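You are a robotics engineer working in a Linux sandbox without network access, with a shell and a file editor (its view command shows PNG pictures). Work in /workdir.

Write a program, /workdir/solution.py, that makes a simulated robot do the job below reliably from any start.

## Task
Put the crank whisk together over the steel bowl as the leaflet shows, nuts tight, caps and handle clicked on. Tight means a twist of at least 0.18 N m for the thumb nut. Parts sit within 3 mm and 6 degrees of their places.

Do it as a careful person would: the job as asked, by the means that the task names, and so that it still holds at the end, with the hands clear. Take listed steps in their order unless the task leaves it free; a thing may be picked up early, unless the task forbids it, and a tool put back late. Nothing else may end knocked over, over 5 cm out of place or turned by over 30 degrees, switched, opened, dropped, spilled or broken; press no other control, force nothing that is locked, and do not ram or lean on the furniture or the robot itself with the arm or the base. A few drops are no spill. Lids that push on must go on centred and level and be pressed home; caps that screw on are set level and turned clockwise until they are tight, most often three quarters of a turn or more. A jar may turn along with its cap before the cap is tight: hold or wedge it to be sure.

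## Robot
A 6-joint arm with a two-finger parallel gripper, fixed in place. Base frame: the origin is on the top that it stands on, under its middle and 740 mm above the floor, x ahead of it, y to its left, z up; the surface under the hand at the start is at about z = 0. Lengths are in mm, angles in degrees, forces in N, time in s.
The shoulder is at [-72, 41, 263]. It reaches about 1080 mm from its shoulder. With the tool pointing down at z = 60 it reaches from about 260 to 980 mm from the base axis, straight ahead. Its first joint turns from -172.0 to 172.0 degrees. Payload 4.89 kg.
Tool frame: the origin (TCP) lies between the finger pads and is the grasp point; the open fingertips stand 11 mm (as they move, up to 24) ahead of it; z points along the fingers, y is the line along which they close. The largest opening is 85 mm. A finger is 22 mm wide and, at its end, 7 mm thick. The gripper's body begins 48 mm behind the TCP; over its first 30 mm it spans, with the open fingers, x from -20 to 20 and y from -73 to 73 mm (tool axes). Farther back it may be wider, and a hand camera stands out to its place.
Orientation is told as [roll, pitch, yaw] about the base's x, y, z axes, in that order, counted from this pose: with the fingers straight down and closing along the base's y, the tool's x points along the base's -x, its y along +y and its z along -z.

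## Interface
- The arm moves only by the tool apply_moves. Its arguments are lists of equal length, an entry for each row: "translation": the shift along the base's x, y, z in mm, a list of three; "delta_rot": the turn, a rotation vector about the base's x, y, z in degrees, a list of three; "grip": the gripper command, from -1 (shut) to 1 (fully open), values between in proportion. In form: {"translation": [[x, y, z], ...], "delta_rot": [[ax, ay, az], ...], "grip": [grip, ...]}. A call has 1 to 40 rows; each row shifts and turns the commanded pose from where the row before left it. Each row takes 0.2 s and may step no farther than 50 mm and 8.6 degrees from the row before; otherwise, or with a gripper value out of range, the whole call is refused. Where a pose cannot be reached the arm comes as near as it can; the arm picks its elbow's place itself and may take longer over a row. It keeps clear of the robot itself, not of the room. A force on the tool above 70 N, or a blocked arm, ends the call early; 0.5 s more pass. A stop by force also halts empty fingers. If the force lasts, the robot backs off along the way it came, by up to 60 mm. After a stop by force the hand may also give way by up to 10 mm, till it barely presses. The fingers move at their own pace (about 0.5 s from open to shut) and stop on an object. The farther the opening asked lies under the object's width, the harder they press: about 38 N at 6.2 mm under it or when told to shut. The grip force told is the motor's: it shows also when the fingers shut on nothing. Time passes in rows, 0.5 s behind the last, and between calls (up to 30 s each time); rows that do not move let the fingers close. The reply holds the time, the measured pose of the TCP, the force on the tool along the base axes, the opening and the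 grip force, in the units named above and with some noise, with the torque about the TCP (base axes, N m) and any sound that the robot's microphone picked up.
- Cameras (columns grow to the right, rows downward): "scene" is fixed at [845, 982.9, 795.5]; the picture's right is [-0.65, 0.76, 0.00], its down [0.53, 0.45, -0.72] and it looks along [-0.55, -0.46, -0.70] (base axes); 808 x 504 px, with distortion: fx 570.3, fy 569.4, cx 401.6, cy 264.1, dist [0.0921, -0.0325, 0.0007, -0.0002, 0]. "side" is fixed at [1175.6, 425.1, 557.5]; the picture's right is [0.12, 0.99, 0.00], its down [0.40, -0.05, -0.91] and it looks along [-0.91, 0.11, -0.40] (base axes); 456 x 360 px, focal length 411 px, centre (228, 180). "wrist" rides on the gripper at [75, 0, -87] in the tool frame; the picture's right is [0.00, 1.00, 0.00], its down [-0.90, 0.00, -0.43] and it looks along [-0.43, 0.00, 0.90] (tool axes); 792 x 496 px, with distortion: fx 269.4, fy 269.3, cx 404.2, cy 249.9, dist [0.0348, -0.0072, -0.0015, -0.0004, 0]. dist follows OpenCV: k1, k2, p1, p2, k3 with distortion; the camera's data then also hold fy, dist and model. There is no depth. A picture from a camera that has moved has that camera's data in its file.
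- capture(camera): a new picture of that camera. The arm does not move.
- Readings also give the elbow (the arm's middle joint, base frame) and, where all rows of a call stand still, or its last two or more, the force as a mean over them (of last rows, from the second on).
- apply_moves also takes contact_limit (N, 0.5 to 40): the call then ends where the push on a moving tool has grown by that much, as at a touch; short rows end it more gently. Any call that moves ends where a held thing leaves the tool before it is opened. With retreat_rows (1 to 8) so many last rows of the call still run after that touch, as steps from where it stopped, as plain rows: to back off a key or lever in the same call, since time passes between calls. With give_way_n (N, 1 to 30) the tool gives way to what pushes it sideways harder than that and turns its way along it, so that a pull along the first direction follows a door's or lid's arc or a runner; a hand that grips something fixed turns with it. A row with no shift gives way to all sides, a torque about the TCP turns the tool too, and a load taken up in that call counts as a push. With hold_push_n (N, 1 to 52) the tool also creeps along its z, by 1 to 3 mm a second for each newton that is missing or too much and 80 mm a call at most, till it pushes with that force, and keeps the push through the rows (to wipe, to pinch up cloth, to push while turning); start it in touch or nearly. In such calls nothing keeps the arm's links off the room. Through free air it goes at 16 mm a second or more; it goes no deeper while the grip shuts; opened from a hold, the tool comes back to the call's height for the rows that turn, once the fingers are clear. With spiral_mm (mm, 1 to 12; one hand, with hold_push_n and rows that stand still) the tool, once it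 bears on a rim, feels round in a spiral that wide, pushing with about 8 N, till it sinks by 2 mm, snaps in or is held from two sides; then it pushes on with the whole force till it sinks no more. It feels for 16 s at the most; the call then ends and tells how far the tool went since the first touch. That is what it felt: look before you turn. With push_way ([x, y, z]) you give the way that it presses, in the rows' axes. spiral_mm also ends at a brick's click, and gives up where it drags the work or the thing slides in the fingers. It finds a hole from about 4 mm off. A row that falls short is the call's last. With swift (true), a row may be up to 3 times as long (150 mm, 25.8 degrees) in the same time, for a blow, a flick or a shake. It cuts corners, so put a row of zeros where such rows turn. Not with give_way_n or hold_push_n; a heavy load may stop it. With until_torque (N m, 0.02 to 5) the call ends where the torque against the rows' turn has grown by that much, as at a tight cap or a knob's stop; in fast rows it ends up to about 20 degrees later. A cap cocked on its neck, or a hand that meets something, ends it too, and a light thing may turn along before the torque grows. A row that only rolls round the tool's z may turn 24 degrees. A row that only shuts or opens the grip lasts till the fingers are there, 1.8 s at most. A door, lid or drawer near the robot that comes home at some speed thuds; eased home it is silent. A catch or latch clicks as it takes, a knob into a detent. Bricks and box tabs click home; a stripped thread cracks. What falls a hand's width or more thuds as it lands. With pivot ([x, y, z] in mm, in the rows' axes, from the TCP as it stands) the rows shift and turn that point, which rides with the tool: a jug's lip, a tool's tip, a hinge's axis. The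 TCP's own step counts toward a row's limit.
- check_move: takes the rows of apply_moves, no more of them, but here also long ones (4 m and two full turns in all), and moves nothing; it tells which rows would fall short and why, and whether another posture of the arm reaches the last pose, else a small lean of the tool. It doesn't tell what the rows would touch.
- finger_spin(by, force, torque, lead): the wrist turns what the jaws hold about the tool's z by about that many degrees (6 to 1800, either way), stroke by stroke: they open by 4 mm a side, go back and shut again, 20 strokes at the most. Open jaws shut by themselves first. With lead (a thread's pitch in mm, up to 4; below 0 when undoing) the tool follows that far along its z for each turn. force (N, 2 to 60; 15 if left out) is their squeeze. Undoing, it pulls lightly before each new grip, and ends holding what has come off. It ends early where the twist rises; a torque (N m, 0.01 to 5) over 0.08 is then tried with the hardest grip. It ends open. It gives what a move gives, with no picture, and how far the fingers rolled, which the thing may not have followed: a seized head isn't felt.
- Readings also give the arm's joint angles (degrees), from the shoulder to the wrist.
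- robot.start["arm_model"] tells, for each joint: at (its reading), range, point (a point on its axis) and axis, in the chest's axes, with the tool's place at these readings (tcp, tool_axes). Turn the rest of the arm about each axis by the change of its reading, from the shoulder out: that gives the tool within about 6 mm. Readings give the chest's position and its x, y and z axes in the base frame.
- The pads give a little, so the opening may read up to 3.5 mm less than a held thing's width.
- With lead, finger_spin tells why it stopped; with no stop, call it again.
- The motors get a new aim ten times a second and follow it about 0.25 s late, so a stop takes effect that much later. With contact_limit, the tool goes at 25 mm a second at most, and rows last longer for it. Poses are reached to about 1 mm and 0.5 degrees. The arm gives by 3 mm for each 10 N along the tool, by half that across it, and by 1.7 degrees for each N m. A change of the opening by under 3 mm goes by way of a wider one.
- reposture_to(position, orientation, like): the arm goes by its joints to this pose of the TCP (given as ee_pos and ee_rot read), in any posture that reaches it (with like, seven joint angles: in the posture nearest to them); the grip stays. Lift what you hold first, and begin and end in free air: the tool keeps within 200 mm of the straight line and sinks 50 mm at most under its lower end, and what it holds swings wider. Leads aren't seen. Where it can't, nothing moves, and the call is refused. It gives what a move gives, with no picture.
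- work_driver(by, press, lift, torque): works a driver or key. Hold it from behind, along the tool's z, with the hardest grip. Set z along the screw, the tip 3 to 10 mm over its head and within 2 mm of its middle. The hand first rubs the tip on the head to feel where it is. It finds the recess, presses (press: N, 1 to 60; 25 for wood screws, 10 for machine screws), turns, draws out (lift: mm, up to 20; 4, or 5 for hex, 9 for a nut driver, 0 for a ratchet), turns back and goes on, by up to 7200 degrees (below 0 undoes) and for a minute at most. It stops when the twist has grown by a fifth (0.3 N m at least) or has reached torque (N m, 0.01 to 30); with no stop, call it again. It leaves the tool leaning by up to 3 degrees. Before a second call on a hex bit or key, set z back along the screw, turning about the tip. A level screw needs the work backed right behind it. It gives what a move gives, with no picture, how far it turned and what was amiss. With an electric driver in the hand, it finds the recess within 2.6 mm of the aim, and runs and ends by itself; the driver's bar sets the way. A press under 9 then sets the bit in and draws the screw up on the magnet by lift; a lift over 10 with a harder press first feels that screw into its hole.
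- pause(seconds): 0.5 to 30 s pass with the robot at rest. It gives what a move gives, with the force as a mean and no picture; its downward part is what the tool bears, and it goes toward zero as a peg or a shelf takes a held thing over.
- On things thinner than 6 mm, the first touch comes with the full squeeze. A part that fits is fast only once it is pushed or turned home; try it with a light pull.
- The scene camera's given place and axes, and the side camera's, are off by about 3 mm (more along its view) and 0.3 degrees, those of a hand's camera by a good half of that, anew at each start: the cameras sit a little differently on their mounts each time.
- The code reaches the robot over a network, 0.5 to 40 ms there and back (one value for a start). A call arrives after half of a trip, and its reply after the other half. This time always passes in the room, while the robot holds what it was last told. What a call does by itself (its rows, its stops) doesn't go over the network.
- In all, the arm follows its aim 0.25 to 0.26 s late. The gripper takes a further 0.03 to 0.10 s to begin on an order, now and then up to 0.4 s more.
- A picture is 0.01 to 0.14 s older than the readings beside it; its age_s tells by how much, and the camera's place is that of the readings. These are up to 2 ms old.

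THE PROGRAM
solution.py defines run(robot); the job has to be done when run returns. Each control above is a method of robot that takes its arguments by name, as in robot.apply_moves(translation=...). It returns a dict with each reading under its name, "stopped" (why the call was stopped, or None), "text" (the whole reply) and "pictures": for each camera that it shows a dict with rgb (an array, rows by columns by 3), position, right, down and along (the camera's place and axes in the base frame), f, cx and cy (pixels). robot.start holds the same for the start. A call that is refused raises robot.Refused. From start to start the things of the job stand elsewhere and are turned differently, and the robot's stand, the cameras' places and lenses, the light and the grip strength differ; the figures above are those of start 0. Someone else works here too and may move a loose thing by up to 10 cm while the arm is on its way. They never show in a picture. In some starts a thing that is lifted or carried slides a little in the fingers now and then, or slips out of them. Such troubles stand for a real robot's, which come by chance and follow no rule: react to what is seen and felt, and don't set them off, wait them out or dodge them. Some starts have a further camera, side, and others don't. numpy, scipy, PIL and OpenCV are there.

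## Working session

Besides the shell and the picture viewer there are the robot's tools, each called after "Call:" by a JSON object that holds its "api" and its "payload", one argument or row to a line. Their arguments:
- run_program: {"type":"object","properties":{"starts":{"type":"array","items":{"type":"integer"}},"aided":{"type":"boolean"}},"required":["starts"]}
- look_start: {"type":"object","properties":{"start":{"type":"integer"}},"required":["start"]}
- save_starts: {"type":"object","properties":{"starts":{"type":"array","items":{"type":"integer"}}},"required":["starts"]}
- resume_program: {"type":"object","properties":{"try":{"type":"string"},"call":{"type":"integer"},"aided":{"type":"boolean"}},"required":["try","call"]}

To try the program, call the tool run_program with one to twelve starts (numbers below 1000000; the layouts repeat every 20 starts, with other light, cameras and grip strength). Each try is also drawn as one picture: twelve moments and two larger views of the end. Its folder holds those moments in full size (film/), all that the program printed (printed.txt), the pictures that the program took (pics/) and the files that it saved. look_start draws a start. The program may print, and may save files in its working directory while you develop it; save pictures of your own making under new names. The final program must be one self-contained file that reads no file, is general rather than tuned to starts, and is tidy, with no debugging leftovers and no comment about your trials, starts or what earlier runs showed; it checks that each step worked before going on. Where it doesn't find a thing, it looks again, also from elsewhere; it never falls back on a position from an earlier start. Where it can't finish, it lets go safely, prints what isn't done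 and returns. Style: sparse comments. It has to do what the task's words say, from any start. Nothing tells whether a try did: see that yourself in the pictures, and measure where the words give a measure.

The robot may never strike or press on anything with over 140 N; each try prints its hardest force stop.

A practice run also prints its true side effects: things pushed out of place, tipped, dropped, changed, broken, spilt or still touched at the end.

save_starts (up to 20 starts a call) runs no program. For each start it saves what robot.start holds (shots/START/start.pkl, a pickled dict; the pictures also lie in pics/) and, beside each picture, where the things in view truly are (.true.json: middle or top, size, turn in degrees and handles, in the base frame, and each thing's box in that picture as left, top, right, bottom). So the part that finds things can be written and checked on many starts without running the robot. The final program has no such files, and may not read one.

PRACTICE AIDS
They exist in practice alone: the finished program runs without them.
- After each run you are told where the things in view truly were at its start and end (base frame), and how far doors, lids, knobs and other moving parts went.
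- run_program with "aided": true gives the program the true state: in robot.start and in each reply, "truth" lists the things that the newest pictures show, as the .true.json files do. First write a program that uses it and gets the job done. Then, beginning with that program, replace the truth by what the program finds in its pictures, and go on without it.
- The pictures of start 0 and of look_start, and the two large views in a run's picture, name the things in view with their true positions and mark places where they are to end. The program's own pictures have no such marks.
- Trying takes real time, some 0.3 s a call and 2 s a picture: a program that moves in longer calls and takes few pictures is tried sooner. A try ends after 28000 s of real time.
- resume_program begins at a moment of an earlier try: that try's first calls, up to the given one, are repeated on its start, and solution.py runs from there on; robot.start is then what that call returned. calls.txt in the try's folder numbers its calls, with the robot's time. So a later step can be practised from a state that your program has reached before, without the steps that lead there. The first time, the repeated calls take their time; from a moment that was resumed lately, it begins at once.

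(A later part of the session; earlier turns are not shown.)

```bash
cd /workdir && sed -n 1490,1820p solution.py
```

```text
Grip = collections.namedtuple("Grip", "tool width opening cost")
Plan = collections.namedtuple("Plan", "thing grip spin back lift cost")
LEANS = (0, 8, -8, 15, -15, 22, -22, 30, -30, 45, -45)


def grips_at(tool, width, cost):
    """A wide grip, and one for tight places."""
    return [Grip(tool, width, width + 18, cost), Grip(tool, width, width + 10, cost + 2)]


def pinch(width, floor, lean, yaw=0.0, centre=ZERO, cost=0.0):
    """Grips with the pads' lowest corner at the height floor of the part."""
    tool, sine = tool_pose(ZERO, yaw, lean), np.sin(np.radians(lean))
    tips = centre + (floor + 11 * abs(sine)) * Z + 12 * sine * heading(yaw)
    return grips_at(tool.shifted(tips - tip_ahead(width) * tool.axis), width, cost + abs(lean) / 12 + (lean > 0) * lean / 60)


def rolled(grip, roll):
    """The same grip from a hand that leans sideways."""
    tips = Pose(grip.tool.out(tip_ahead(grip.width) * Z))
    tool = tips @ Pose(ZERO, turn(roll * heading(bearing(grip.tool.R[:, 1]) + 90))) @ tips.inverse() @ grip.tool
    lowest = tool.out(hand_skin(round(grip.opening))[0])[:, 2].min()
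    return grip._replace(tool=tool.shifted(max(1.5 - lowest, 0) * Z), cost=grip.cost + MAKESHIFT + abs(roll) / 4)


def small_grips(width, floor, top_width, top_floor):
    plain = [grip for lean in LEANS for grip in pinch(width, floor, lean)]
    high = [grip for lean in LEANS for grip in pinch(top_width, top_floor, lean, cost=MAKESHIFT)]
    return plain + high + [rolled(grip, roll) for grip in plain + high if grip.opening < grip.width + 11 for roll in (-20, -10, 10, 20)]


def whisk_grips():
    def across(z, lean, width, beyond, cost):
        tool = tool_pose(z * Z, 0, lean)
        return grips_at(tool.shifted((beyond - tip_ahead(width)) * tool.axis), width, MAKESHIFT + cost + abs(abs(lean) - 90) / 20)

    slants = (0, 15, -15, 30, -30, 45, -45, 60, -60, 75, -75, 90, 110, 130)
    return ([grip for lean in slants for grip in pinch(9, 5.5 + max(lean - 90, 0) * 0.45, lean, cost=-abs(lean) / 20)]
            + [grip for lean in slants[:9] for grip in pinch(7, 17, lean, cost=6)]
            + [grip for lean in (45, 60, 75, 90, 105, 120, 135) for side in (-1, 1) for grip in across(-31, side * lean, 7, 9, 0)]
            + [grip for lean in range(-120, 121, 15) for grip in across(1, lean, 50, 8, 3)]
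            + [grip for lean in (45, 60, 75, 90, 105, 120, 135) for side in (-1, 1) for grip in across(-79, side * lean, 33, 8, 8)])


def rim_grip(lean, side):
    tool = Pose([98.5, 0, 103], turn(12 * Y) @ tool_pose(ZERO, 90 * side, lean).R)
    return Grip(tool, 2, 38, abs(lean) / 8)


def all_grips(kind):
    if kind == "ring":
        return [grip for lean in LEANS for yaw in (90, -90) for grip in pinch(12, 6, lean, yaw, 50 * X)]
    if kind == "bowl":
        return [rim_grip(lean, side) for lean in LEANS[:9] for side in (-1, 1)]
    if kind == "bridge":
        holes = [tool_pose(27 * Z, yaw) for yaw in (90, -90)]
        return ([Grip(tool, 41.5, 62, 0) for tool in holes]
                + [grip for lean in LEANS[:9] for yaw in range(0, 360, 45)
                   for grip in pinch(8, 30, lean, yaw, cost=5 if yaw % 180 == 90 else MAKESHIFT)])
    if kind == "crank":
        return ([grip for lean in LEANS for yaw in (0, 180) for grip in pinch(21.5, 16, lean, yaw)]
                + [grip for lean in LEANS for yaw in (45, 135, 225, 315) for grip in pinch(55, 2.5, lean, yaw, cost=MAKESHIFT)]
                + [grip for lean in LEANS for yaw in range(0, 360, 30) for grip in pinch(6, 48, lean, yaw, CRANK_ARM * X, 2 * MAKESHIFT)])
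    if kind == "funnel":
        return [grip for lean in LEANS for grip in pinch(58, 48, lean)]
    if kind == "whisk":
        return whisk_grips()
    return small_grips(*{"spacer": (22, 19, 22, 29), "nut": (28, 4.5, 28, 9), "gear": (27, 2.5, 18, 11), "cap": (16, 2.5, 16, 6),
                         "handle": (22.5, 14, 23, 23), "blue cap": (21, 2.5, 21, 7)}[kind])


GIRTHS = {"spacer": [(22, 24)], "nut": [(28, 14)], "gear": [(27, 5), (18, 14)], "cap": [(16, 11)], "handle": [(23, 22)], "blue cap": [(21, 12)],
          "funnel": [(58, 57), (21, 12)], "crank": [(55, 5), (21.5, 23)]}
LENGTHS = {"spacer": 40, "nut": 16, "gear": 18, "cap": 14, "handle": 38, "blue cap": 17, "funnel": 63, "crank": 48}


def symmetries(kind):
    return [Pose()] if kind in ("bridge", "crank") else spins(10)


def workable(kind, grips):
    """The grips in which the hand keeps off the part itself, the best first."""
    own = Obstacles(SHAPES[kind].solids)

    def clear(grip):
        fingers, hand = (grip.tool.out(points) for points in hand_skin(round(grip.opening)))
        return kind in HOLLOW or min(own.gap(fingers), own.gap(hand)) > 0.3

    return sorted(filter(clear, grips), key=lambda grip: grip.cost)


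@functools.lru_cache(maxsize=None)
def upright_grips(kind):
    return workable(kind, all_grips(kind))


def tipped(thing):
    return thing.kind in TILTS and thing.pose.tilt > 30


def grips_of(thing):
    """A part that has tipped over is taken aslant, so that it can be turned up again."""
    if not tipped(thing):
        return upright_grips(thing.kind)
    level, length, grips = thing.skin[:, 2].min(), LENGTHS[thing.kind], []
    holds = [(width, z, 0, 2 * rank + MAKESHIFT * (thing.kind != "funnel")) for rank, (width, z) in enumerate(GIRTHS[thing.kind])]
    if thing.pose.tilt < 140:
        holds.append((length, length / 2, 90, 1.5 * MAKESHIFT))
    for width, z, across, cost in holds:
        centre = thing.pose.out(z * Z)
        for yaw, lean in itertools.product((across, across + 180), (0, 15, -15, 30, -30, 38, -38, 45, -45, 55, -55, -70)):
            grips += pinch(width, max(level + 1.5, centre[2] - 9), lean, bearing(thing.pose.axis) + yaw, flat(centre), cost)
    return workable(thing.kind, [grip._replace(tool=thing.pose.inverse() @ grip.tool) for grip in grips])


def easiest_way_in(clearance, tool, thing=None, possible=lambda way: True):
    """The strain of the best straight way for the open hand to a pose at a thing, and where that way begins."""
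    if clearance.strain([tool]) == np.inf:
        return np.inf, HOVER * Z
    y = tool.R[:, 1]
    ways = [-tool.axis, unit(Z - y[2] * y)]
    if thing is not None and thing.kind not in HOLLOW:
        own = Obstacles(thing.solids)
        ways += [way for way in (turn(angle * y) @ ways[1] for angle in (25, -25, 50, -50, 75, -75))]
        ways = ways[:1] + [way for way in ways[1:] if all(own.gap(tool.shifted(step * way).out(points)) > 0.3 for step in (6, 15, 30)
                                                          for points in (clearance.fingers, clearance.hand))]
    best = np.inf, HOVER * ways[0]
    for cost, way in [(0.3 * rank, HOVER * way) for rank, way in enumerate(ways)] + [(2, 0.6 * HOVER * ways[0])]:
        if best[0] > cost + 1:
            strain = cost + clearance.strain([tool.shifted(share * way) for share in (1, 0.6, 0.3, 0.1, 0)])
            if strain < best[0] and possible(way):
                best = strain, way
    return best


def hanging(thing):
    return thing.pose.p[2] > 80 and thing.pose.tilt < 9


class Lifts:
    """Ways to take a thing out from among its neighbours without catching them, each a list of shifts."""
    ASIDE = [[reach * heading(angle) + up * Z, reach * heading(angle) + 70 * Z]
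             for reach, up in ((14, 12), (25, 4), (45, 4), (80, 4)) for angle in range(0, 360, 30)]

    def __init__(self, thing, others):
        self.points, hangs = thing.skin, hanging(thing)
        rise = (125 if hangs else 70) if thing.kind == "whisk" else 70 if hangs else 40
        self.ways = [[rise * Z]] + ([] if hangs else self.ASIDE)
        others = [other for other in others if not hangs and not (thing.kind in HOLLOW and other.kind in ("ring", "stand"))]
        self.around = Obstacles([solid for other in others for solid in other.solids if Obstacles([solid]).gap(self.points) > -9])
        self.least, self.verdicts = min(self.around.gap(self.points), 1.5) - 1.2, {}

    def __iter__(self):
        for index, shifts in enumerate(self.ways):
            if index not in self.verdicts:
                steps = np.vstack([np.linspace(a, b, int(norm(b - a) / 4) + 2)[1:] for a, b in zip([ZERO, *shifts], shifts)])
                self.verdicts[index] = all(self.around.gap(self.points + step) > self.least for step in steps)
            if self.verdicts[index]:
                yield shifts


def passing(tool, shifts):
    return [tool.shifted(a + share * (b - a)) for a, b in zip([ZERO, *shifts], shifts) for share in (0.25, 0.5, 0.75, 1)]


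def ranked(clearance, poses, grasp, slant=0.0):
    """The poses of a part at which the hand has room for this grasp, each with its strain, the easiest first."""
    found = []
    for pose in poses:
        tool = pose @ grasp
        strain = clearance.strain([tool]) if tool.axis[2] < -0.05 else np.inf
        if strain < np.inf:
            found.append((strain + abs(posture(tool)[5]) / 300 + slant * abs(tool.R[2, 1]), pose))
    return sorted(found, key=lambda item: item[0])


def placings(scene, thing, grasp, opening, seats, entry, turning, most):
    """The poses of the part at which it can be set down and let go, each with its strain, the easiest first."""
    clearance, found = Clearance(scene.solids(thing), opening), []
    for strain, pose in ranked(clearance, [seat @ spin for seat in seats for spin in symmetries(thing.kind)], grasp, 3):
        tool = pose @ grasp
        strain += clearance.strain([tool.shifted(rise * Z) for rise in (entry + POISE + 5, entry / 2 + 10, 8)])
        if strain < np.inf and turning:
            strain += clearance.strain([pose @ upright(ZERO, angle) @ grasp for angle in np.linspace(-turning, turning, 7)])
        if strain < np.inf:
            strain += easiest_way_in(clearance, tool)[0]
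        if strain < np.inf:
            found.append((strain / 2, pose))
        if len(found) == most:
            break
    return sorted(found, key=lambda item: item[0])


def choose(scene, thing, grips, seats, entry=0.0, turning=0.0, barred=(), without=()):
    """The best way to take a thing with one of the grips so that it can be set on one of the seats, or None."""
    others = [other for other in scene.things if other not in (thing, *without)]
    solids, cover, ways_up, best = scene.solids(thing, *without), scene.cover(thing, *without), Lifts(thing, others), None
    for grip in grips:
        if not any(ways_up) or best and grip.cost + 1.5 >= best.cost:
            break
        opened, shut, takes = Clearance(solids, grip.opening), Clearance(solids, grip.width), []
        for strain, pose in ranked(opened, [thing.pose @ spin for spin in symmetries(thing.kind)], grip.tool, 3 * (thing.kind != "bowl")):
            tool = pose @ grip.tool
            if any(alike(tool, other) for other in barred):
                continue
            way_in, back = easiest_way_in(opened, tool, thing)
            lift = way_in < np.inf and next((shifts for shifts in ways_up if shut.strain(passing(tool, shifts)) < np.inf), None)
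            if lift:
                blind = hidden_by(cover, thing.pose.out(LOOKS[thing.kind].inner), (tool.shifted(back) @ scene.mount).p).mean()
                takes.append((grip.cost + 0.7 * (strain + way_in) + 3 * blind + len(lift) - 1, thing.pose.inverse() @ pose, back, lift))
            if len(takes) == 4:
                break
        if takes:
            cost, spin, back, lift = min(takes, key=lambda take: take[0])
            if not best or cost < best.cost:
                places = placings(scene, thing, grip.tool, grip.width + 10, seats, entry, turning, 2)
                if places:
                    best = cheapest([best, Plan(thing, grip, spin, back, lift, cost + 0.5 * places[0][0])])
    return best


def cheapest(plans):
    return min(filter(None, plans), key=lambda plan: plan.cost, default=None)


def alike(a, b):
    return norm(a.p - b.p) < 25 and norm(turn_vector(a.R @ b.R.T)) < 20


def righted(kind, tilt):
    """The tilt at which to set a part down: one that has tipped over is turned up by a quarter turn."""
    return LYING if kind == "whisk" else tilt - 90 if tilt > 110 else 0


def free_spots(scene, thing, tilt, roll):
    """Poses on bare table, in easy reach, for setting a part down."""
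    solids, lying = scene.solids(thing), 10 < tilt < 170
    taken, clearance = Obstacles([MOUNT_PLATE, *solids, *scene.reserved]), Clearance(solids, 45)
    points = scene.table.out(sheet_of(*[(90 - half, half - 90) for half in scene.half], 15, 35))
    radius, trip = norm(flat(points - SHOULDER)), norm(flat(points - thing.pose.p))
    room = np.minimum(taken.distances(points).min(0), (scene.half - np.abs(scene.table.into(points)[:, :2])).min(1) - 10)
    worth = np.minimum(room, 130) - 0.5 * np.maximum(np.abs(radius - 580) - 130, 0) - 0.03 * trip - 999 * (trip < 50)
    yaws = (90, 150, 30) if lying else range(0, 360, 45) if thing.kind in ("crank", "bridge") else [0]
    spots = []
    for _ in range(8):
        best = flat(points[worth.argmax()])
        worth[norm(flat(points) - best) < 90] = -np.inf
        spots += [resting(thing.kind, tilt, bearing(SHOULDER - best) + yaw, roll).shifted(best + 10 * thing.fell * Z) for yaw in yaws]
    gaps = {spot: taken.gap(spot.out(skin_of(thing.kind))) for spot in spots}

    def tightness(spot):
        return max(30 - gaps[spot], 0) / 10 + (max(strain_to_right(clearance, spot), 0.8) if lying else 0)

    return sorted((spot for spot in spots if gaps[spot] > 8), key=tightness)[:2 * len(yaws)]


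def strain_to_right(clearance, pose):
    """How tight it is for the hand to take a lying part aslant from the side of its top."""
    tools = [tool_pose(flat(pose.p) + 30 * Z, bearing(pose.axis) + yaw, lean) for yaw, lean in ((0, -45), (180, 45))]
    return min(clearance.strain([tool.shifted(-HOVER * tool.axis), tool]) for tool in tools)


def hold_and_back(start, end):
    """The hand's poses as it comes, takes hold, moves a thing a little and leaves."""
    return [start.shifted(-50 * start.axis), start, end, end.shifted(-50 * end.axis)]


def hold_on(scene, thing, last):
    """A grip, in the room's axes, on a part that is built in: the last one if the hand still has room for it."""
    clearance = Clearance(scene.solids(thing), last.opening)

    def strain(grip):
        return clearance.strain([grip.tool.shifted(-50 * grip.tool.axis), grip.tool])

    others = [grip._replace(tool=thing.pose @ spin @ grip.tool) for grip in upright_grips(thing.kind)[:6] for spin in symmetries(thing.kind)]
    return last if strain(last) < 3 else min(last, *others, key=strain)


def nut_room(scene, stand_pose):
    """How much room the arm has for turning the nuts of a stand at this pose."""
    clearance = Clearance(scene.walls, 42)
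    return min(max(min(clearance.gap(tool_pose(stand_pose.out([side * POST, 0, z]), yaw + swing)) for z in (173, 218) for swing in (-90, 0, 90))
                   for yaw in range(0, 360, 45)) for side in (-1, 1))


def way_to_drag(scene, stand):
    """If the stand's nuts cannot be turned: a grip on a stud, a pose to pull it to, and the parts in the way."""
    def merit(pose):
        room = nut_room(scene, pose)
        return min(room, 20) - 25 * (room < 2)

    if nut_room(scene, stand.pose) > 4:
        return None
    least, best = merit(stand.pose), None
    fixed, clearance = Obstacles([MOUNT_PLATE, *scene.walls]), Clearance(scene.solids(stand), 26)
    for side, angle, reach in itertools.product((-1, 1), range(-90, 91, 30), (25, 42, 60, 75, 90, 105)):
        lead, trail = stand.pose.out(side * np.array([POST * X + reach * heading(angle), -POST * X]))
        goal = upright(lead - POST * unit(lead - trail), bearing(side * (lead - trail)))
        swept = np.vstack([pose.out(skin_of("stand")) for pose in line(stand.pose, goal)])
        if abs(wrap(goal.yaw - stand.pose.yaw)) > 22 or fixed.gap(swept) < 4:
            continue
        met = [thing for thing in scene.things if thing is not stand and Obstacles(thing.solids).gap(swept) < 4]
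        gain = merit(goal) - reach / 15 - abs(angle) / 45 - sum(5 if thing.kind in JOINTS else np.inf for thing in met)
        for lean, yaw in itertools.product((0, 15, -15, 30, -30), (90, -90, 70, -70, 110, -110)) if gain > least else ():
            grip = pinch(8, 118, lean, angle + yaw, side * POST * X, abs(abs(yaw) - 90) / 8)[0]
            worth = gain - grip.cost - clearance.strain(hold_and_back(stand.pose @ grip.tool, goal @ grip.tool))
            if worth > least:
                least, best = worth, (grip._replace(tool=stand.pose @ grip.tool), goal, met)
    return best


def way_to_shift(scene, rack, things, cost):
    """A grip on the rack and a pose close to its place, at which one of the things can be taken at less than this cost."""
    home, best = rack.pose, None
    moving = [thing for thing in scene.things if rack in (thing, thing.host)]
    load, solids = home.into(np.vstack([thing.skin for thing in moving])), scene.solids(*moving)
    around, clearance = Obstacles([MOUNT_PLATE, *solids, *scene.reserved]), Clearance(solids, 84)
    grips = [pinch(66, 101, lean, yaw)[0] for lean in LEANS[:7] for yaw in (0, 180)]
    for angle, yaw in itertools.product(range(0, 360, 45), (-16, 0, 16)):
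        rack.pose = goal = upright(home.p + 36 * heading(angle), home.yaw + yaw)
        if around.gap(np.vstack([pose.out(load) for pose in line(home, goal)])) < 4:
            continue
        strains = [grip.cost + clearance.strain(hold_and_back(home @ grip.tool, goal @ grip.tool)) for grip in grips]
        plan = cheapest(choose(scene, thing, [grip for grip in grips_of(thing) if grip.cost < cost], [thing.pose]) for thing in things)
        if plan and plan.cost + min(strains) / 2 < cost:
            grip = grips[np.argmin(strains)]
            cost, best = plan.cost + min(strains) / 2, (grip._replace(tool=home @ grip.tool), goal)
    rack.pose = home
    return best
```

```bash
cd /workdir && sed -n 1820,2100p solution.py
```

```text
# ---------------------------------------------------------------- the job

# How far over its seat a part first meets its host, the push that seats it, and the way it must still be screwed down.
Joint = collections.namedtuple("Joint", "entry force thread clicks", defaults=(0.0, False))
JOINTS = {"ring": Joint(5, 6), "bowl": Joint(12, 6), "spacer": Joint(65, 8), "bridge": Joint(25, 8), "nut": Joint(13, 6, thread=8),
          "whisk": Joint(99, 6), "gear": Joint(28, 6), "cap": Joint(10, 6, clicks=True), "funnel": Joint(28, 6), "crank": Joint(57, 8),
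          "handle": Joint(18, 6, clicks=True), "blue cap": Joint(12, 6, clicks=True)}
ORDER = ["ring", "bowl", "spacer", "spacer", "bridge", "nut", "nut", "whisk", "whisk", "gear", "gear", "cap", "cap", "funnel", "crank",
         "handle", "blue cap"]
TURNING = {"nut": 90.0, "gear": 35.0}
CENTRED = {"ring": 1.8, "bowl": 1.5}
NUT_TORQUE, NUT_PITCH = 0.28, 1.25
AWKWARD = 10.0


class Job:
    def __init__(self, robot):
        self.robot, self.arm = robot, Arm(robot)
        self.scene = Scene(robot, self.arm)
        self.mishaps = (Trouble, robot.Refused, ValueError, IndexError)  # the last two: a fit to poor pictures may break down
        self.grip, self.lay, self.plainness = None, None, 0.0  # of the held part: how it is held, how it lay, how well it was seen
        self.safe, self.done = None, 0
        self.barred, self.located, self.askew, self.holds = [], set(), set(), {}

    def assemble(self):
        self.scene.survey()
        stand = self.make_room()
        recess, top = Pose(18 * Z), upright(133 * Z, 0 if stand.pose.into(SHOULDER)[1] < 0 else 180)
        self.clear_site([*Thing("bowl", stand.pose @ recess).solids, *Thing("bridge", stand.pose @ top).solids])
        self.install("ring", stand, recess)
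        bowl = self.install("bowl", stand, recess)
        for side in (-1, 1):
            self.install("spacer", stand, Pose([side * POST, 0, 93]))
        bridge = self.install("bridge", stand, top)
        for side in (-1, 1):
            self.install("nut", stand, Pose([side * POST, 0, 145]))
        whisks = [self.install("whisk", bridge, Pose([side * SPINDLE, 0, 12])) for side in (-1, 1)]
        for whisk in whisks:
            self.install("gear", whisk, Pose(4 * Z))
        for whisk in whisks:
            self.install("cap", whisk, Pose(22 * Z))
        self.install("funnel", bridge, Pose([0, TAB, -16]))
        crank = self.install("crank", bridge, Pose(16 * Z))
        handle = self.install("handle", crank, Pose([CRANK_ARM, 0, 45]))
        self.install("blue cap", bridge, Pose(61 * Z))
        self.adjust(crank, handle, self.crank_correction, 2.5)
        self.locate(stand)
        self.adjust(bowl, bowl, self.centring, 2.2)

    def install(self, kind, host, seat):
        self.barred = []
        for attempt in range(12):
            try:
                self.recover()
                self.find_lost(host.pose @ seat)
                if host not in self.located:
                    self.locate(host)
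                thing = self.fetch(kind, host.pose @ seat)
                self.build_in(thing, host, seat)
                if kind in CENTRED:
                    self.adjust(thing, thing, self.centring, CENTRED[kind])
                self.done += 1
                return thing
            except self.mishaps as mishap:
                reason = mishap
        raise Trouble(f"the {kind} could not be built in: {reason}")

    def recover(self):
        """Backs out of whatever went wrong, and sets down a held part."""
        if self.arm.lost is not None and self.arm.opening < 8:
            self.arm.grip(8)
        if self.safe is not None:
            safe, self.safe = self.safe, None
            self.arm.follow([safe], 8)
        if self.arm.held is not None:
            self.set_down()

    def find_lost(self, goal=None):
        thing, self.arm.lost = self.arm.lost, None
        if thing is not None and not (goal and self.fell_into_place(thing, goal)):
            thing.fell = True
            self.scene.seek(thing)

    def fell_into_place(self, thing, goal):
        """Whether a part that was let go over its seat is now on it or part of the way down."""
        if norm(flat(thing.pose.p - goal.p)) > 15:
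            return False
        poses = [Pose(goal.p + height * Z, thing.pose.R) for height in np.arange(0, JOINTS[thing.kind].entry, 7)]
        thing.pose = poses[0]
        return self.scene.measure(thing, slides(Z), poses) and self.in_sight(thing, self.scene.picture())

    def leave(self):
        """Ends with an empty hand, clear of everything."""
        for attempt in range(3):
            try:
                self.recover()
                any(self.scene.travel(self.arm.aim.shifted(rise * Z)) for rise in (90, 45))
                return
            except self.mishaps:
                continue

    # ------------------------------------------------------------ taking and setting down

    def plan_to_build(self, thing, goal):
        grips = [grip for grip in grips_of(thing) if grip.cost < MAKESHIFT and (thing.kind != "nut" or grip.tool.axis[2] < -0.999)]
        return choose(self.scene, thing, grips, [goal], JOINTS[thing.kind].entry, TURNING.get(thing.kind, 0), self.barred)

    def plan_to_move(self, things, without=()):
        """A way to put one of the things on a free spot: turned up if it has tipped over, or else as it lies."""
        def plan(thing, tilt):
            spots = free_spots(self.scene, thing, tilt, thing.pose.roll)
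            return choose(self.scene, thing, grips_of(thing), spots, 0, 0, self.barred, without)

        return cheapest(plan(thing, righted(thing.kind, thing.pose.tilt)) or tipped(thing) and plan(thing, thing.pose.tilt)
                        for thing in things)

    def plan_to_clear(self, things, moved):
        """A way to move the nearest loose part that makes it harder to get at one of these things."""
        def distance(other):
            return min(norm(flat(other.pose.p - thing.pose.p)) for thing in things)

        near = [other for other in self.scene.things
                if other.host is None and other.kind in JOINTS and other not in moved and 0 < distance(other) < 190]
        free = self.plan_to_move(things, near)
        if free is None:
            return None
        tool = free.thing.pose @ free.spin @ free.grip.tool
        way = passing(tool, [free.back]) + passing(tool, free.lift) + [tool]
        hand = np.vstack([pose.out(points) for pose in way for points in (*hand_skin(round(free.grip.opening)),
                                                                          free.grip.tool.into(skin_of(free.thing.kind)))])
        gaps = {other: Obstacles(other.solids).gap(hand) for other in near}
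        plans = (self.plan_to_move([other]) for other in sorted(near, key=gaps.get)[:2] if gaps[other] < 12)
        return next(filter(None, plans), None)

    def next_move(self, things, goal, moved):
        """A plan to build one of the things in, or else to move it or a neighbour; tells which of the two it is."""
        direct = cheapest(self.plan_to_build(thing, goal) for thing in things)
        if direct and direct.cost < AWKWARD:
            return direct, True
        things = [thing for thing in things if tipped(thing) or thing not in moved]
        aside = self.plan_to_move(things)
        if things and not (aside and aside.cost - aside.grip.cost < AWKWARD):
            aside = cheapest([aside, self.plan_to_clear(things, moved)])
        return (direct, True) if direct and not (aside and aside.cost + 2 < direct.cost) else (aside, False)

    def fetch(self, kind, goal):
        """Takes a loose part in a way that suits its seat; first makes room or moves it if there is no good way."""
        moved = []
        for attempt in range(6):
            plan, direct = self.next_move(self.scene.loose(kind), goal, moved)
            if (plan is None or plan.cost > 18 and kind != "whisk") and self.shift_rack(kind, plan.cost - 8 if plan else 99):
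                continue
            if plan is None:
                break
            self.pick(plan)
            if direct:
                return plan.thing
            self.set_down()
            moved.append(plan.thing)
        self.barred = []
        self.scene.seek(self.scene.loose(kind)[0])
        raise Trouble("no way to take it")

    def in_sight(self, thing, view):
        share = likeness(thing, [view], self.scene.cover(thing))
        return share is None or share > 0.5

    def confirm(self, thing):
        """Makes sure that a loose part is where it is taken to be."""
        scene = self.scene
        view, before = scene.picture(), thing.pose
        matched = scene.refine(thing, [view], 5, doubt=4)
        share = likeness(thing, [view], scene.cover(thing))
        if share is not None and matched < (0.45 if share < 0.5 else 0.12 if thing.kind in VIVID and share > 0.8 else 0.25):
            scene.seek(thing)
            raise Trouble("it is not where it was")

    def pick(self, plan):
        arm, thing, self.grip = self.arm, plan.thing, plan.grip
        tool = thing.pose @ plan.spin @ plan.grip.tool
        if not (self.scene.travel(tool.shifted(plan.back), plan.grip.opening) and arm.reaches([tool])):
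            self.barred.append(tool)
            raise Trouble("no way there")
        self.confirm(thing)
        thing.pose = thing.pose @ plan.spin
        tool, self.lay = thing.pose @ plan.grip.tool, thing.pose
        self.safe = tool.shifted(plan.back)
        arm.settle(self.safe, 1.5)
        if not arm.feel(tool.shifted(0.03 * plan.back), 12):
            self.barred.append(tool)
            raise Trouble("the hand met something")
        arm.settle(tool, 0.7)
        arm.grip(0)
        if not self.take_hold(thing, tool):
            arm.lost = thing
            arm.grip(plan.grip.opening)
            raise Trouble("the grasp missed")
        self.safe = tool.shifted(plan.lift[-1])
        if not all(arm.feel(tool.shifted(shift), 15) for shift in plan.lift) or self.droops(thing):
            self.barred.append(tool)
            arm.feel(tool, 8)
            self.release(None)
            thing.pose = self.lay
            raise Trouble("it does not come up freely")
        self.safe = None

    def droops(self, thing):
        """Whether the lifted bowl pulls too little on the wrist, as it does when its foot is still on the table."""
        return thing.kind == "bowl" and len(self.barred) < 3 and norm(flat(np.array(self.arm.reply["ft_torque"]))) < 0.17

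    def take_hold(self, thing, tool):
        """Notes how the part sits in the shut fingers, if they have it as planned."""
        arm, grip = self.arm, self.grip
        if abs(arm.width - grip.width + 0.5) > (4 if grip.cost < MAKESHIFT else 9) or arm.width < 0.6:
            return False
        pose = arm.tool @ grip.tool.inverse().shifted(arm.tool.into(tool.p) * (X + Z))
        views, cover, lever = [self.scene.picture()], self.scene.cover(thing), pose.p - arm.tool.p
        if thing.kind == "bowl":
            seen, matched = fit(thing.shape, pose, views, np.r_[swings(Z, lever=lever), slides(Z), swings(X, Y, lever=lever)], cover, 5, True, 6)
            if matched < 0.35 or angle_between(seen.axis, pose.axis) > 4:
                self.barred.append(tool)
                return False
        seen, matched = fit(thing.shape, pose, views, slides(unit(cross(Z, arm.tool.R[:, 1]))), cover, 6, True, 1.0)
        thing.pose, self.plainness = seen if matched > 0.45 else pose, matched
        if norm(thing.pose.p - pose.p) > 4 and grip.cost < MAKESHIFT:
            return False
        thing.hand_over(arm)
        arm.held, arm.span = thing, arm.width
        return True

    def regard(self):
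        """Measures how the held part has slid or swung in the fingers; tells whether it is still made out there."""
        thing = self.arm.held
        views, cover, least = [self.scene.picture()], self.scene.cover(thing), 0.45
        pose, matched = fit(thing.shape, thing.pose, views, slides(Z), cover, 9, True)
        if matched < least and thing.kind in CENTRED:
            (pose, matched), least = fit(thing.shape, thing.pose, views, dangling(thing.pose, self.arm.tool), cover, 16, True, 6), 0.4
        if matched > least and norm(pose.p - thing.pose.p) > 1.2:
            thing.pose = pose
        return matched > min(0.4 * self.plainness, 0.24)

    def carry(self, seats, entry, turning=0.0):
        """Takes the held part over the handiest of the seats; returns its pose there, or None if there is no way."""
        thing = self.arm.held
        for strain, pose in placings(self.scene, thing, self.grip.tool, self.grip.width + 10, seats, entry, turning, 8):
            tool = pose @ thing.seat.inverse()
            if self.scene.travel(tool.shifted((entry + POISE) * Z)) and self.arm.reaches(line(self.arm.aim, tool.shifted(2 * Z))):
                self.safe = self.arm.aim
                return pose
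        return None

    def release(self, host):
        arm = self.arm
        thing = arm.let_go(host)
        roomy = Clearance(self.scene.solids(thing), self.grip.opening).of_hand(arm.tool) > 1
        arm.grip(self.grip.opening if roomy else self.grip.width + 10)
        self.withdraw(thing)

    def withdraw(self, thing):
        arm, self.safe = self.arm, None
        clearance = Clearance(self.scene.solids(thing), arm.opening)
        way = easiest_way_in(clearance, arm.aim, thing, lambda way: arm.reaches(line(arm.aim, arm.aim.shifted(way))))[1]
        with contextlib.suppress(Trouble):
            arm.follow([arm.aim.shifted(way)], 12)

    def set_down(self):
        """Puts the held part on bare table: as it should stand if the grasp allows that, else as it is held."""
        arm, scene, thing = self.arm, self.scene, self.arm.held
        tilt, roll = self.lay.tilt, self.lay.roll
        rest = self.carry(free_spots(scene, thing, righted(thing.kind, tilt), roll), 0) or self.carry(free_spots(scene, thing, tilt, roll), 0)
        if rest is None:
            raise Trouble("no way to a free spot")
        self.regard()
        arm.feel(rest.shifted(6 * Z) @ thing.seat.inverse(), 8)
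        if arm.press(4, 10)["force"][2] < 1.5 and thing.skin[:, 2].min() < -12:
            scene.reserved = [*scene.reserved, rod(150, 0, 50, *rest.p[:2])]
            raise Trouble("nothing bears it there")
        arm.ease()
        self.release(None)
        thing.pose = Pose(flat(thing.pose.p) + resting(thing.kind, rest.tilt, 0, roll).p[2] * Z, rest.R)
```

```bash
cd /workdir && sed -n 2100,2330p solution.py
```

```text
        thing.pose = Pose(flat(thing.pose.p) + resting(thing.kind, rest.tilt, 0, roll).p[2] * Z, rest.R)
        if not (thing.fell and thing.kind in TILTS and scene.examine(thing)):
            self.confirm(thing)

    # ------------------------------------------------------------ building in

    def locate(self, host):
        """Measures a part that others are to go on; tells whether it was seen."""
        self.located.add(host)
        if host.kind == "crank":
            return self.scene.measure(host, TURN, [host.pose @ spin for spin in spins(15)], LEVER, 10)
        return self.scene.measure(host, SLIDE if host.kind == "whisk" else SLIDE_TURN, search=8)

    def build_in(self, thing, host, seat):
        arm, joint = self.arm, JOINTS[thing.kind]
        goal = self.carry([host.pose @ seat], joint.entry, TURNING.get(thing.kind, 0))
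        if goal is None:
            raise Trouble("no way to its place")
        seat = host.pose.inverse() @ goal
        for attempt in range(2):
            if not self.regard():
                thing.fell = True
                raise Trouble("it has shifted in the fingers")
            start = (goal @ thing.seat.inverse()).shifted((joint.entry + 7) * Z)
            if arm.feel(start, 8):
                arm.settle(start)
            if self.lower(thing, goal, joint, 3 + 2 * attempt):
                break
            arm.follow([arm.aim.shifted((self.safe.p[2] - arm.aim.p[2]) * Z), self.safe], 6)
        else:
            self.located.discard(host)
            thing.fell = True
            self.set_down()
            raise Trouble("it does not go in")
        arm.ease()
        self.holds[thing] = self.grip._replace(tool=host.pose.inverse() @ arm.tool)
        if joint.thread:
            self.tighten(thing, goal)
        else:
            self.release(None)
        thing.host, thing.seat = host, seat
        if not self.in_sight(thing, self.scene.picture()) and not self.scene.measure(thing, SLIDE):
            thing.hand_over(None)
            arm.lost = thing
            raise Trouble("it did not stay in its place")

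    def lower(self, thing, goal, joint, spiral):
        """Lets the held part down to its seat by feel; tells whether it is home."""
        arm, close = self.arm, 7 if thing.kind == "ring" else min((joint.entry - joint.thread) / 2, 4.5)
        arm.heard = ""

        def left():
            return thing.pose.p[2] - goal.p[2] - joint.thread

        def clicked():
            return joint.clicks and arm.heard.rfind("snap") > arm.heard.rfind("pop")

        for stage in range(4):
            before = np.inf
            while -6 < left() < before - 2 and not clicked():
                before = left()
                arm.press(joint.force, int(np.clip(before, 0, 75) / 3) + 4)
            before = left()
            if before < close or before > min(joint.entry + 10, 85) or clicked():
                break
            if thing.kind == "gear" and 11 < before < 21:
                axis, start = Pose(thing.pose.p), arm.aim
                angles = [*np.arange(2, 33, 2.0), *np.arange(24, -33, -2.0)][:40]
                arm.send([axis @ upright(ZERO, angle) @ axis.inverse() @ start for angle in angles],
                         hold_push_n=joint.force, push_way=[0, 0, -1])
            else:
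                arm.press(joint.force, spiral_mm=spiral)
            if left() > before - 1.5:
                wedged = "held from two sides" in (arm.reply["stopped"] or "")
                self.regard()
                close += 3 * (wedged and joint.entry - joint.thread > 10)
                break
        if not clicked() and (norm(flat(thing.pose.p - goal.p)) > 4.5 or not -7 < left() < close):
            return False
        for force in (10, 14, 19) if joint.clicks else ():
            if not clicked():
                arm.press(force, 6)
        return clicked() or not joint.clicks

    def tighten(self, thing, goal):
        arm, top = self.arm, self.arm.tool.p[2]
        arm.let_go(None)
        arm.heard = ""
        for attempt in range(5):
            if "rose to the torque" not in arm.heard:
                arm.take(self.robot.finger_spin(by=1800, force=15, torque=NUT_TORQUE, lead=NUT_PITCH))
        thing.pose = thing.pose.shifted((arm.tool.p[2] - top) * Z)
        tight = "rose to the torque" in arm.heard and thing.pose.p[2] - goal.p[2] < 4.5
        arm.grip(max(arm.width, 42))
        self.withdraw(thing)
        if not tight:
            raise Trouble("it does not run down tight")

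    # ------------------------------------------------------------ moving things a little

    def nudge(self, thing, grip, goal, force, rise=0.0):
        """Takes hold of a part where the grip's tool is and slides it to the goal; returns the pose at which the hand let go."""
        arm, tool = self.arm, grip.tool
        try:
            if self.scene.travel(tool.shifted(-50 * tool.axis), grip.opening):
                self.safe = arm.aim
                if arm.feel(tool, 10):
                    arm.settle(tool)
                    arm.grip(0)
                    grasp = thing.pose.inverse() @ arm.tool
                    way = [(pose @ grasp).shifted(rise * Z) for pose in (thing.pose, *line(thing.pose, goal))]
                    arm.follow([*way, goal @ grasp], 2, contact_limit=force)
                    arm.settle(goal @ grasp, 0.4)
                    thing.pose, tool = goal, arm.tool
        finally:
            if self.safe is not None:
                self.safe = arm.aim.shifted(-50 * arm.aim.axis)
                arm.grip(grip.opening)
                self.recover()
        return tool

    def make_room(self):
        """Pulls the stand forward where it is too near the robot for the nuts to be turned; returns it."""
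        scene = self.scene
        for attempt in range(10):
            stand = scene.loose("stand")[0]
            grip, goal, met = way_to_drag(scene, stand) or (None, None, [])
            if grip is None:
                break
            if met:
                scene.reserved = Thing("stand", goal).solids
                self.put_aside(self.plan_to_move(met))
                continue
            with contextlib.suppress(*self.mishaps):
                self.nudge(stand, grip, goal, 40, 8)
            if not self.locate(stand):
                scene.seek(stand)
        return scene.loose("stand")[0]

    def shift_rack(self, kind, cost):
        """Slides the rack a little, once only, if a part behind it can then be taken at less than this cost; tells whether it did."""
        scene = self.scene
        for rack in set(scene.all("rack")) - self.located:
            gaps = {thing: Obstacles(rack.solids).gap(thing.skin, far=150) for thing in scene.things if thing.host is None}
            riders = [thing for thing, gap in gaps.items() if gap < 5 and hanging(thing)]
            behind = [thing for thing, gap in gaps.items() if gap < 120 and thing.kind == kind and thing not in riders]
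            for thing in riders:
                thing.hand_over(rack)
            grip, goal = behind and way_to_shift(scene, rack, behind, cost) or (None, None)
            if grip is not None:
                self.located.add(rack)
                self.barred, way = [], [rack.pose, *line(rack.pose, goal)]
                with contextlib.suppress(*self.mishaps):
                    self.nudge(rack, grip, goal, 20, 3)
                with contextlib.suppress(*self.mishaps):
                    scene.measure(rack, SLIDE_TURN, way, search=8)
            for thing in riders:
                thing.hand_over(None)
            return grip is not None
        return False

    def put_aside(self, plan):
        with contextlib.suppress(*self.mishaps):
            if plan is not None:
                self.pick(plan)
        with contextlib.suppress(*self.mishaps):
            self.recover()
        self.find_lost()

    def clear_site(self, site):
        """Moves away the parts that these solids, once they are built up, would make hard to reach."""
        scene = self.scene
        scene.reserved = site
        for thing in [thing for thing in scene.things if thing.kind in JOINTS and thing.kind not in HOLLOW]:
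            if self.arm.held is None and thing in scene.things and Obstacles(site).gap(thing.skin, far=200) < 130:
                scene.unknown = site
                later = self.plan_to_move([thing])
                scene.unknown = []
                now = self.plan_to_move([thing]) if later is None or later.cost > AWKWARD else None
                if now and (later is None or later.cost > now.cost + 5):
                    self.put_aside(now)

    def centring(self, thing, within):
        """Checks that the ring or the bowl lies level; returns where it must go if it is off the stand's middle."""
        scene, level = self.scene, upright(flat(thing.pose.p) + 18 * Z)
        if thing.kind == "ring":
            seen = scene.measure(thing, np.r_[SHIFT, swings(X, Y)], [level, level.shifted(4 * Z)], search=8, least=0.6)
            askew = (seen or scene.examine(thing)) and (thing.pose.tilt > 1.6 or thing.pose.p[2] > 20.2)
        else:
            seen = scene.measure(thing, SLIDE, [level], search=8, least=0.42)
            askew = not seen and scene.examine(thing) and (thing.pose.tilt > 3.5 or thing.pose.p[2] > 21.5)
        if askew:
            self.located.discard(thing.host)
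            thing.hand_over(None)
            raise Trouble(f"the {thing.kind} sits askew")
        return thing.host.pose @ Pose(thing.seat.p * Z, thing.seat.R) if norm(flat(thing.seat.p)) > within else None

    def crank_correction(self, crank, within):
        self.locate(crank)
        return crank.host.pose @ Pose(crank.seat.p) if abs(crank.seat.yaw) > within else None

    def adjust(self, thing, handle, correction, within):
        """Takes hold again and moves a built-in part to the pose that correction asks for, if any."""
        self.askew.discard(thing.kind)
        for attempt in range(5):
            goal, last = correction(thing, within), self.holds[handle]
            if goal is None:
                return
            grip = hold_on(self.scene, handle, last._replace(tool=handle.host.pose @ last.tool))
            with contextlib.suppress(*self.mishaps):
                tool = self.nudge(thing, grip, goal, 10, float(thing is handle))
                self.holds[handle] = grip._replace(tool=handle.host.pose.inverse() @ tool)
        self.askew.add(thing.kind)


def run(robot):
    job = Job(robot)
    try:
        job.assemble()
    except (Missing, *job.mishaps) as trouble:
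        print(f"Stopped, as {trouble}. Not built in: {', '.join(ORDER[job.done:]) or 'nothing'}.")
    job.leave()
    if job.askew:
        print(f"Not quite in its place: {', '.join(sorted(job.askew))}.")
```

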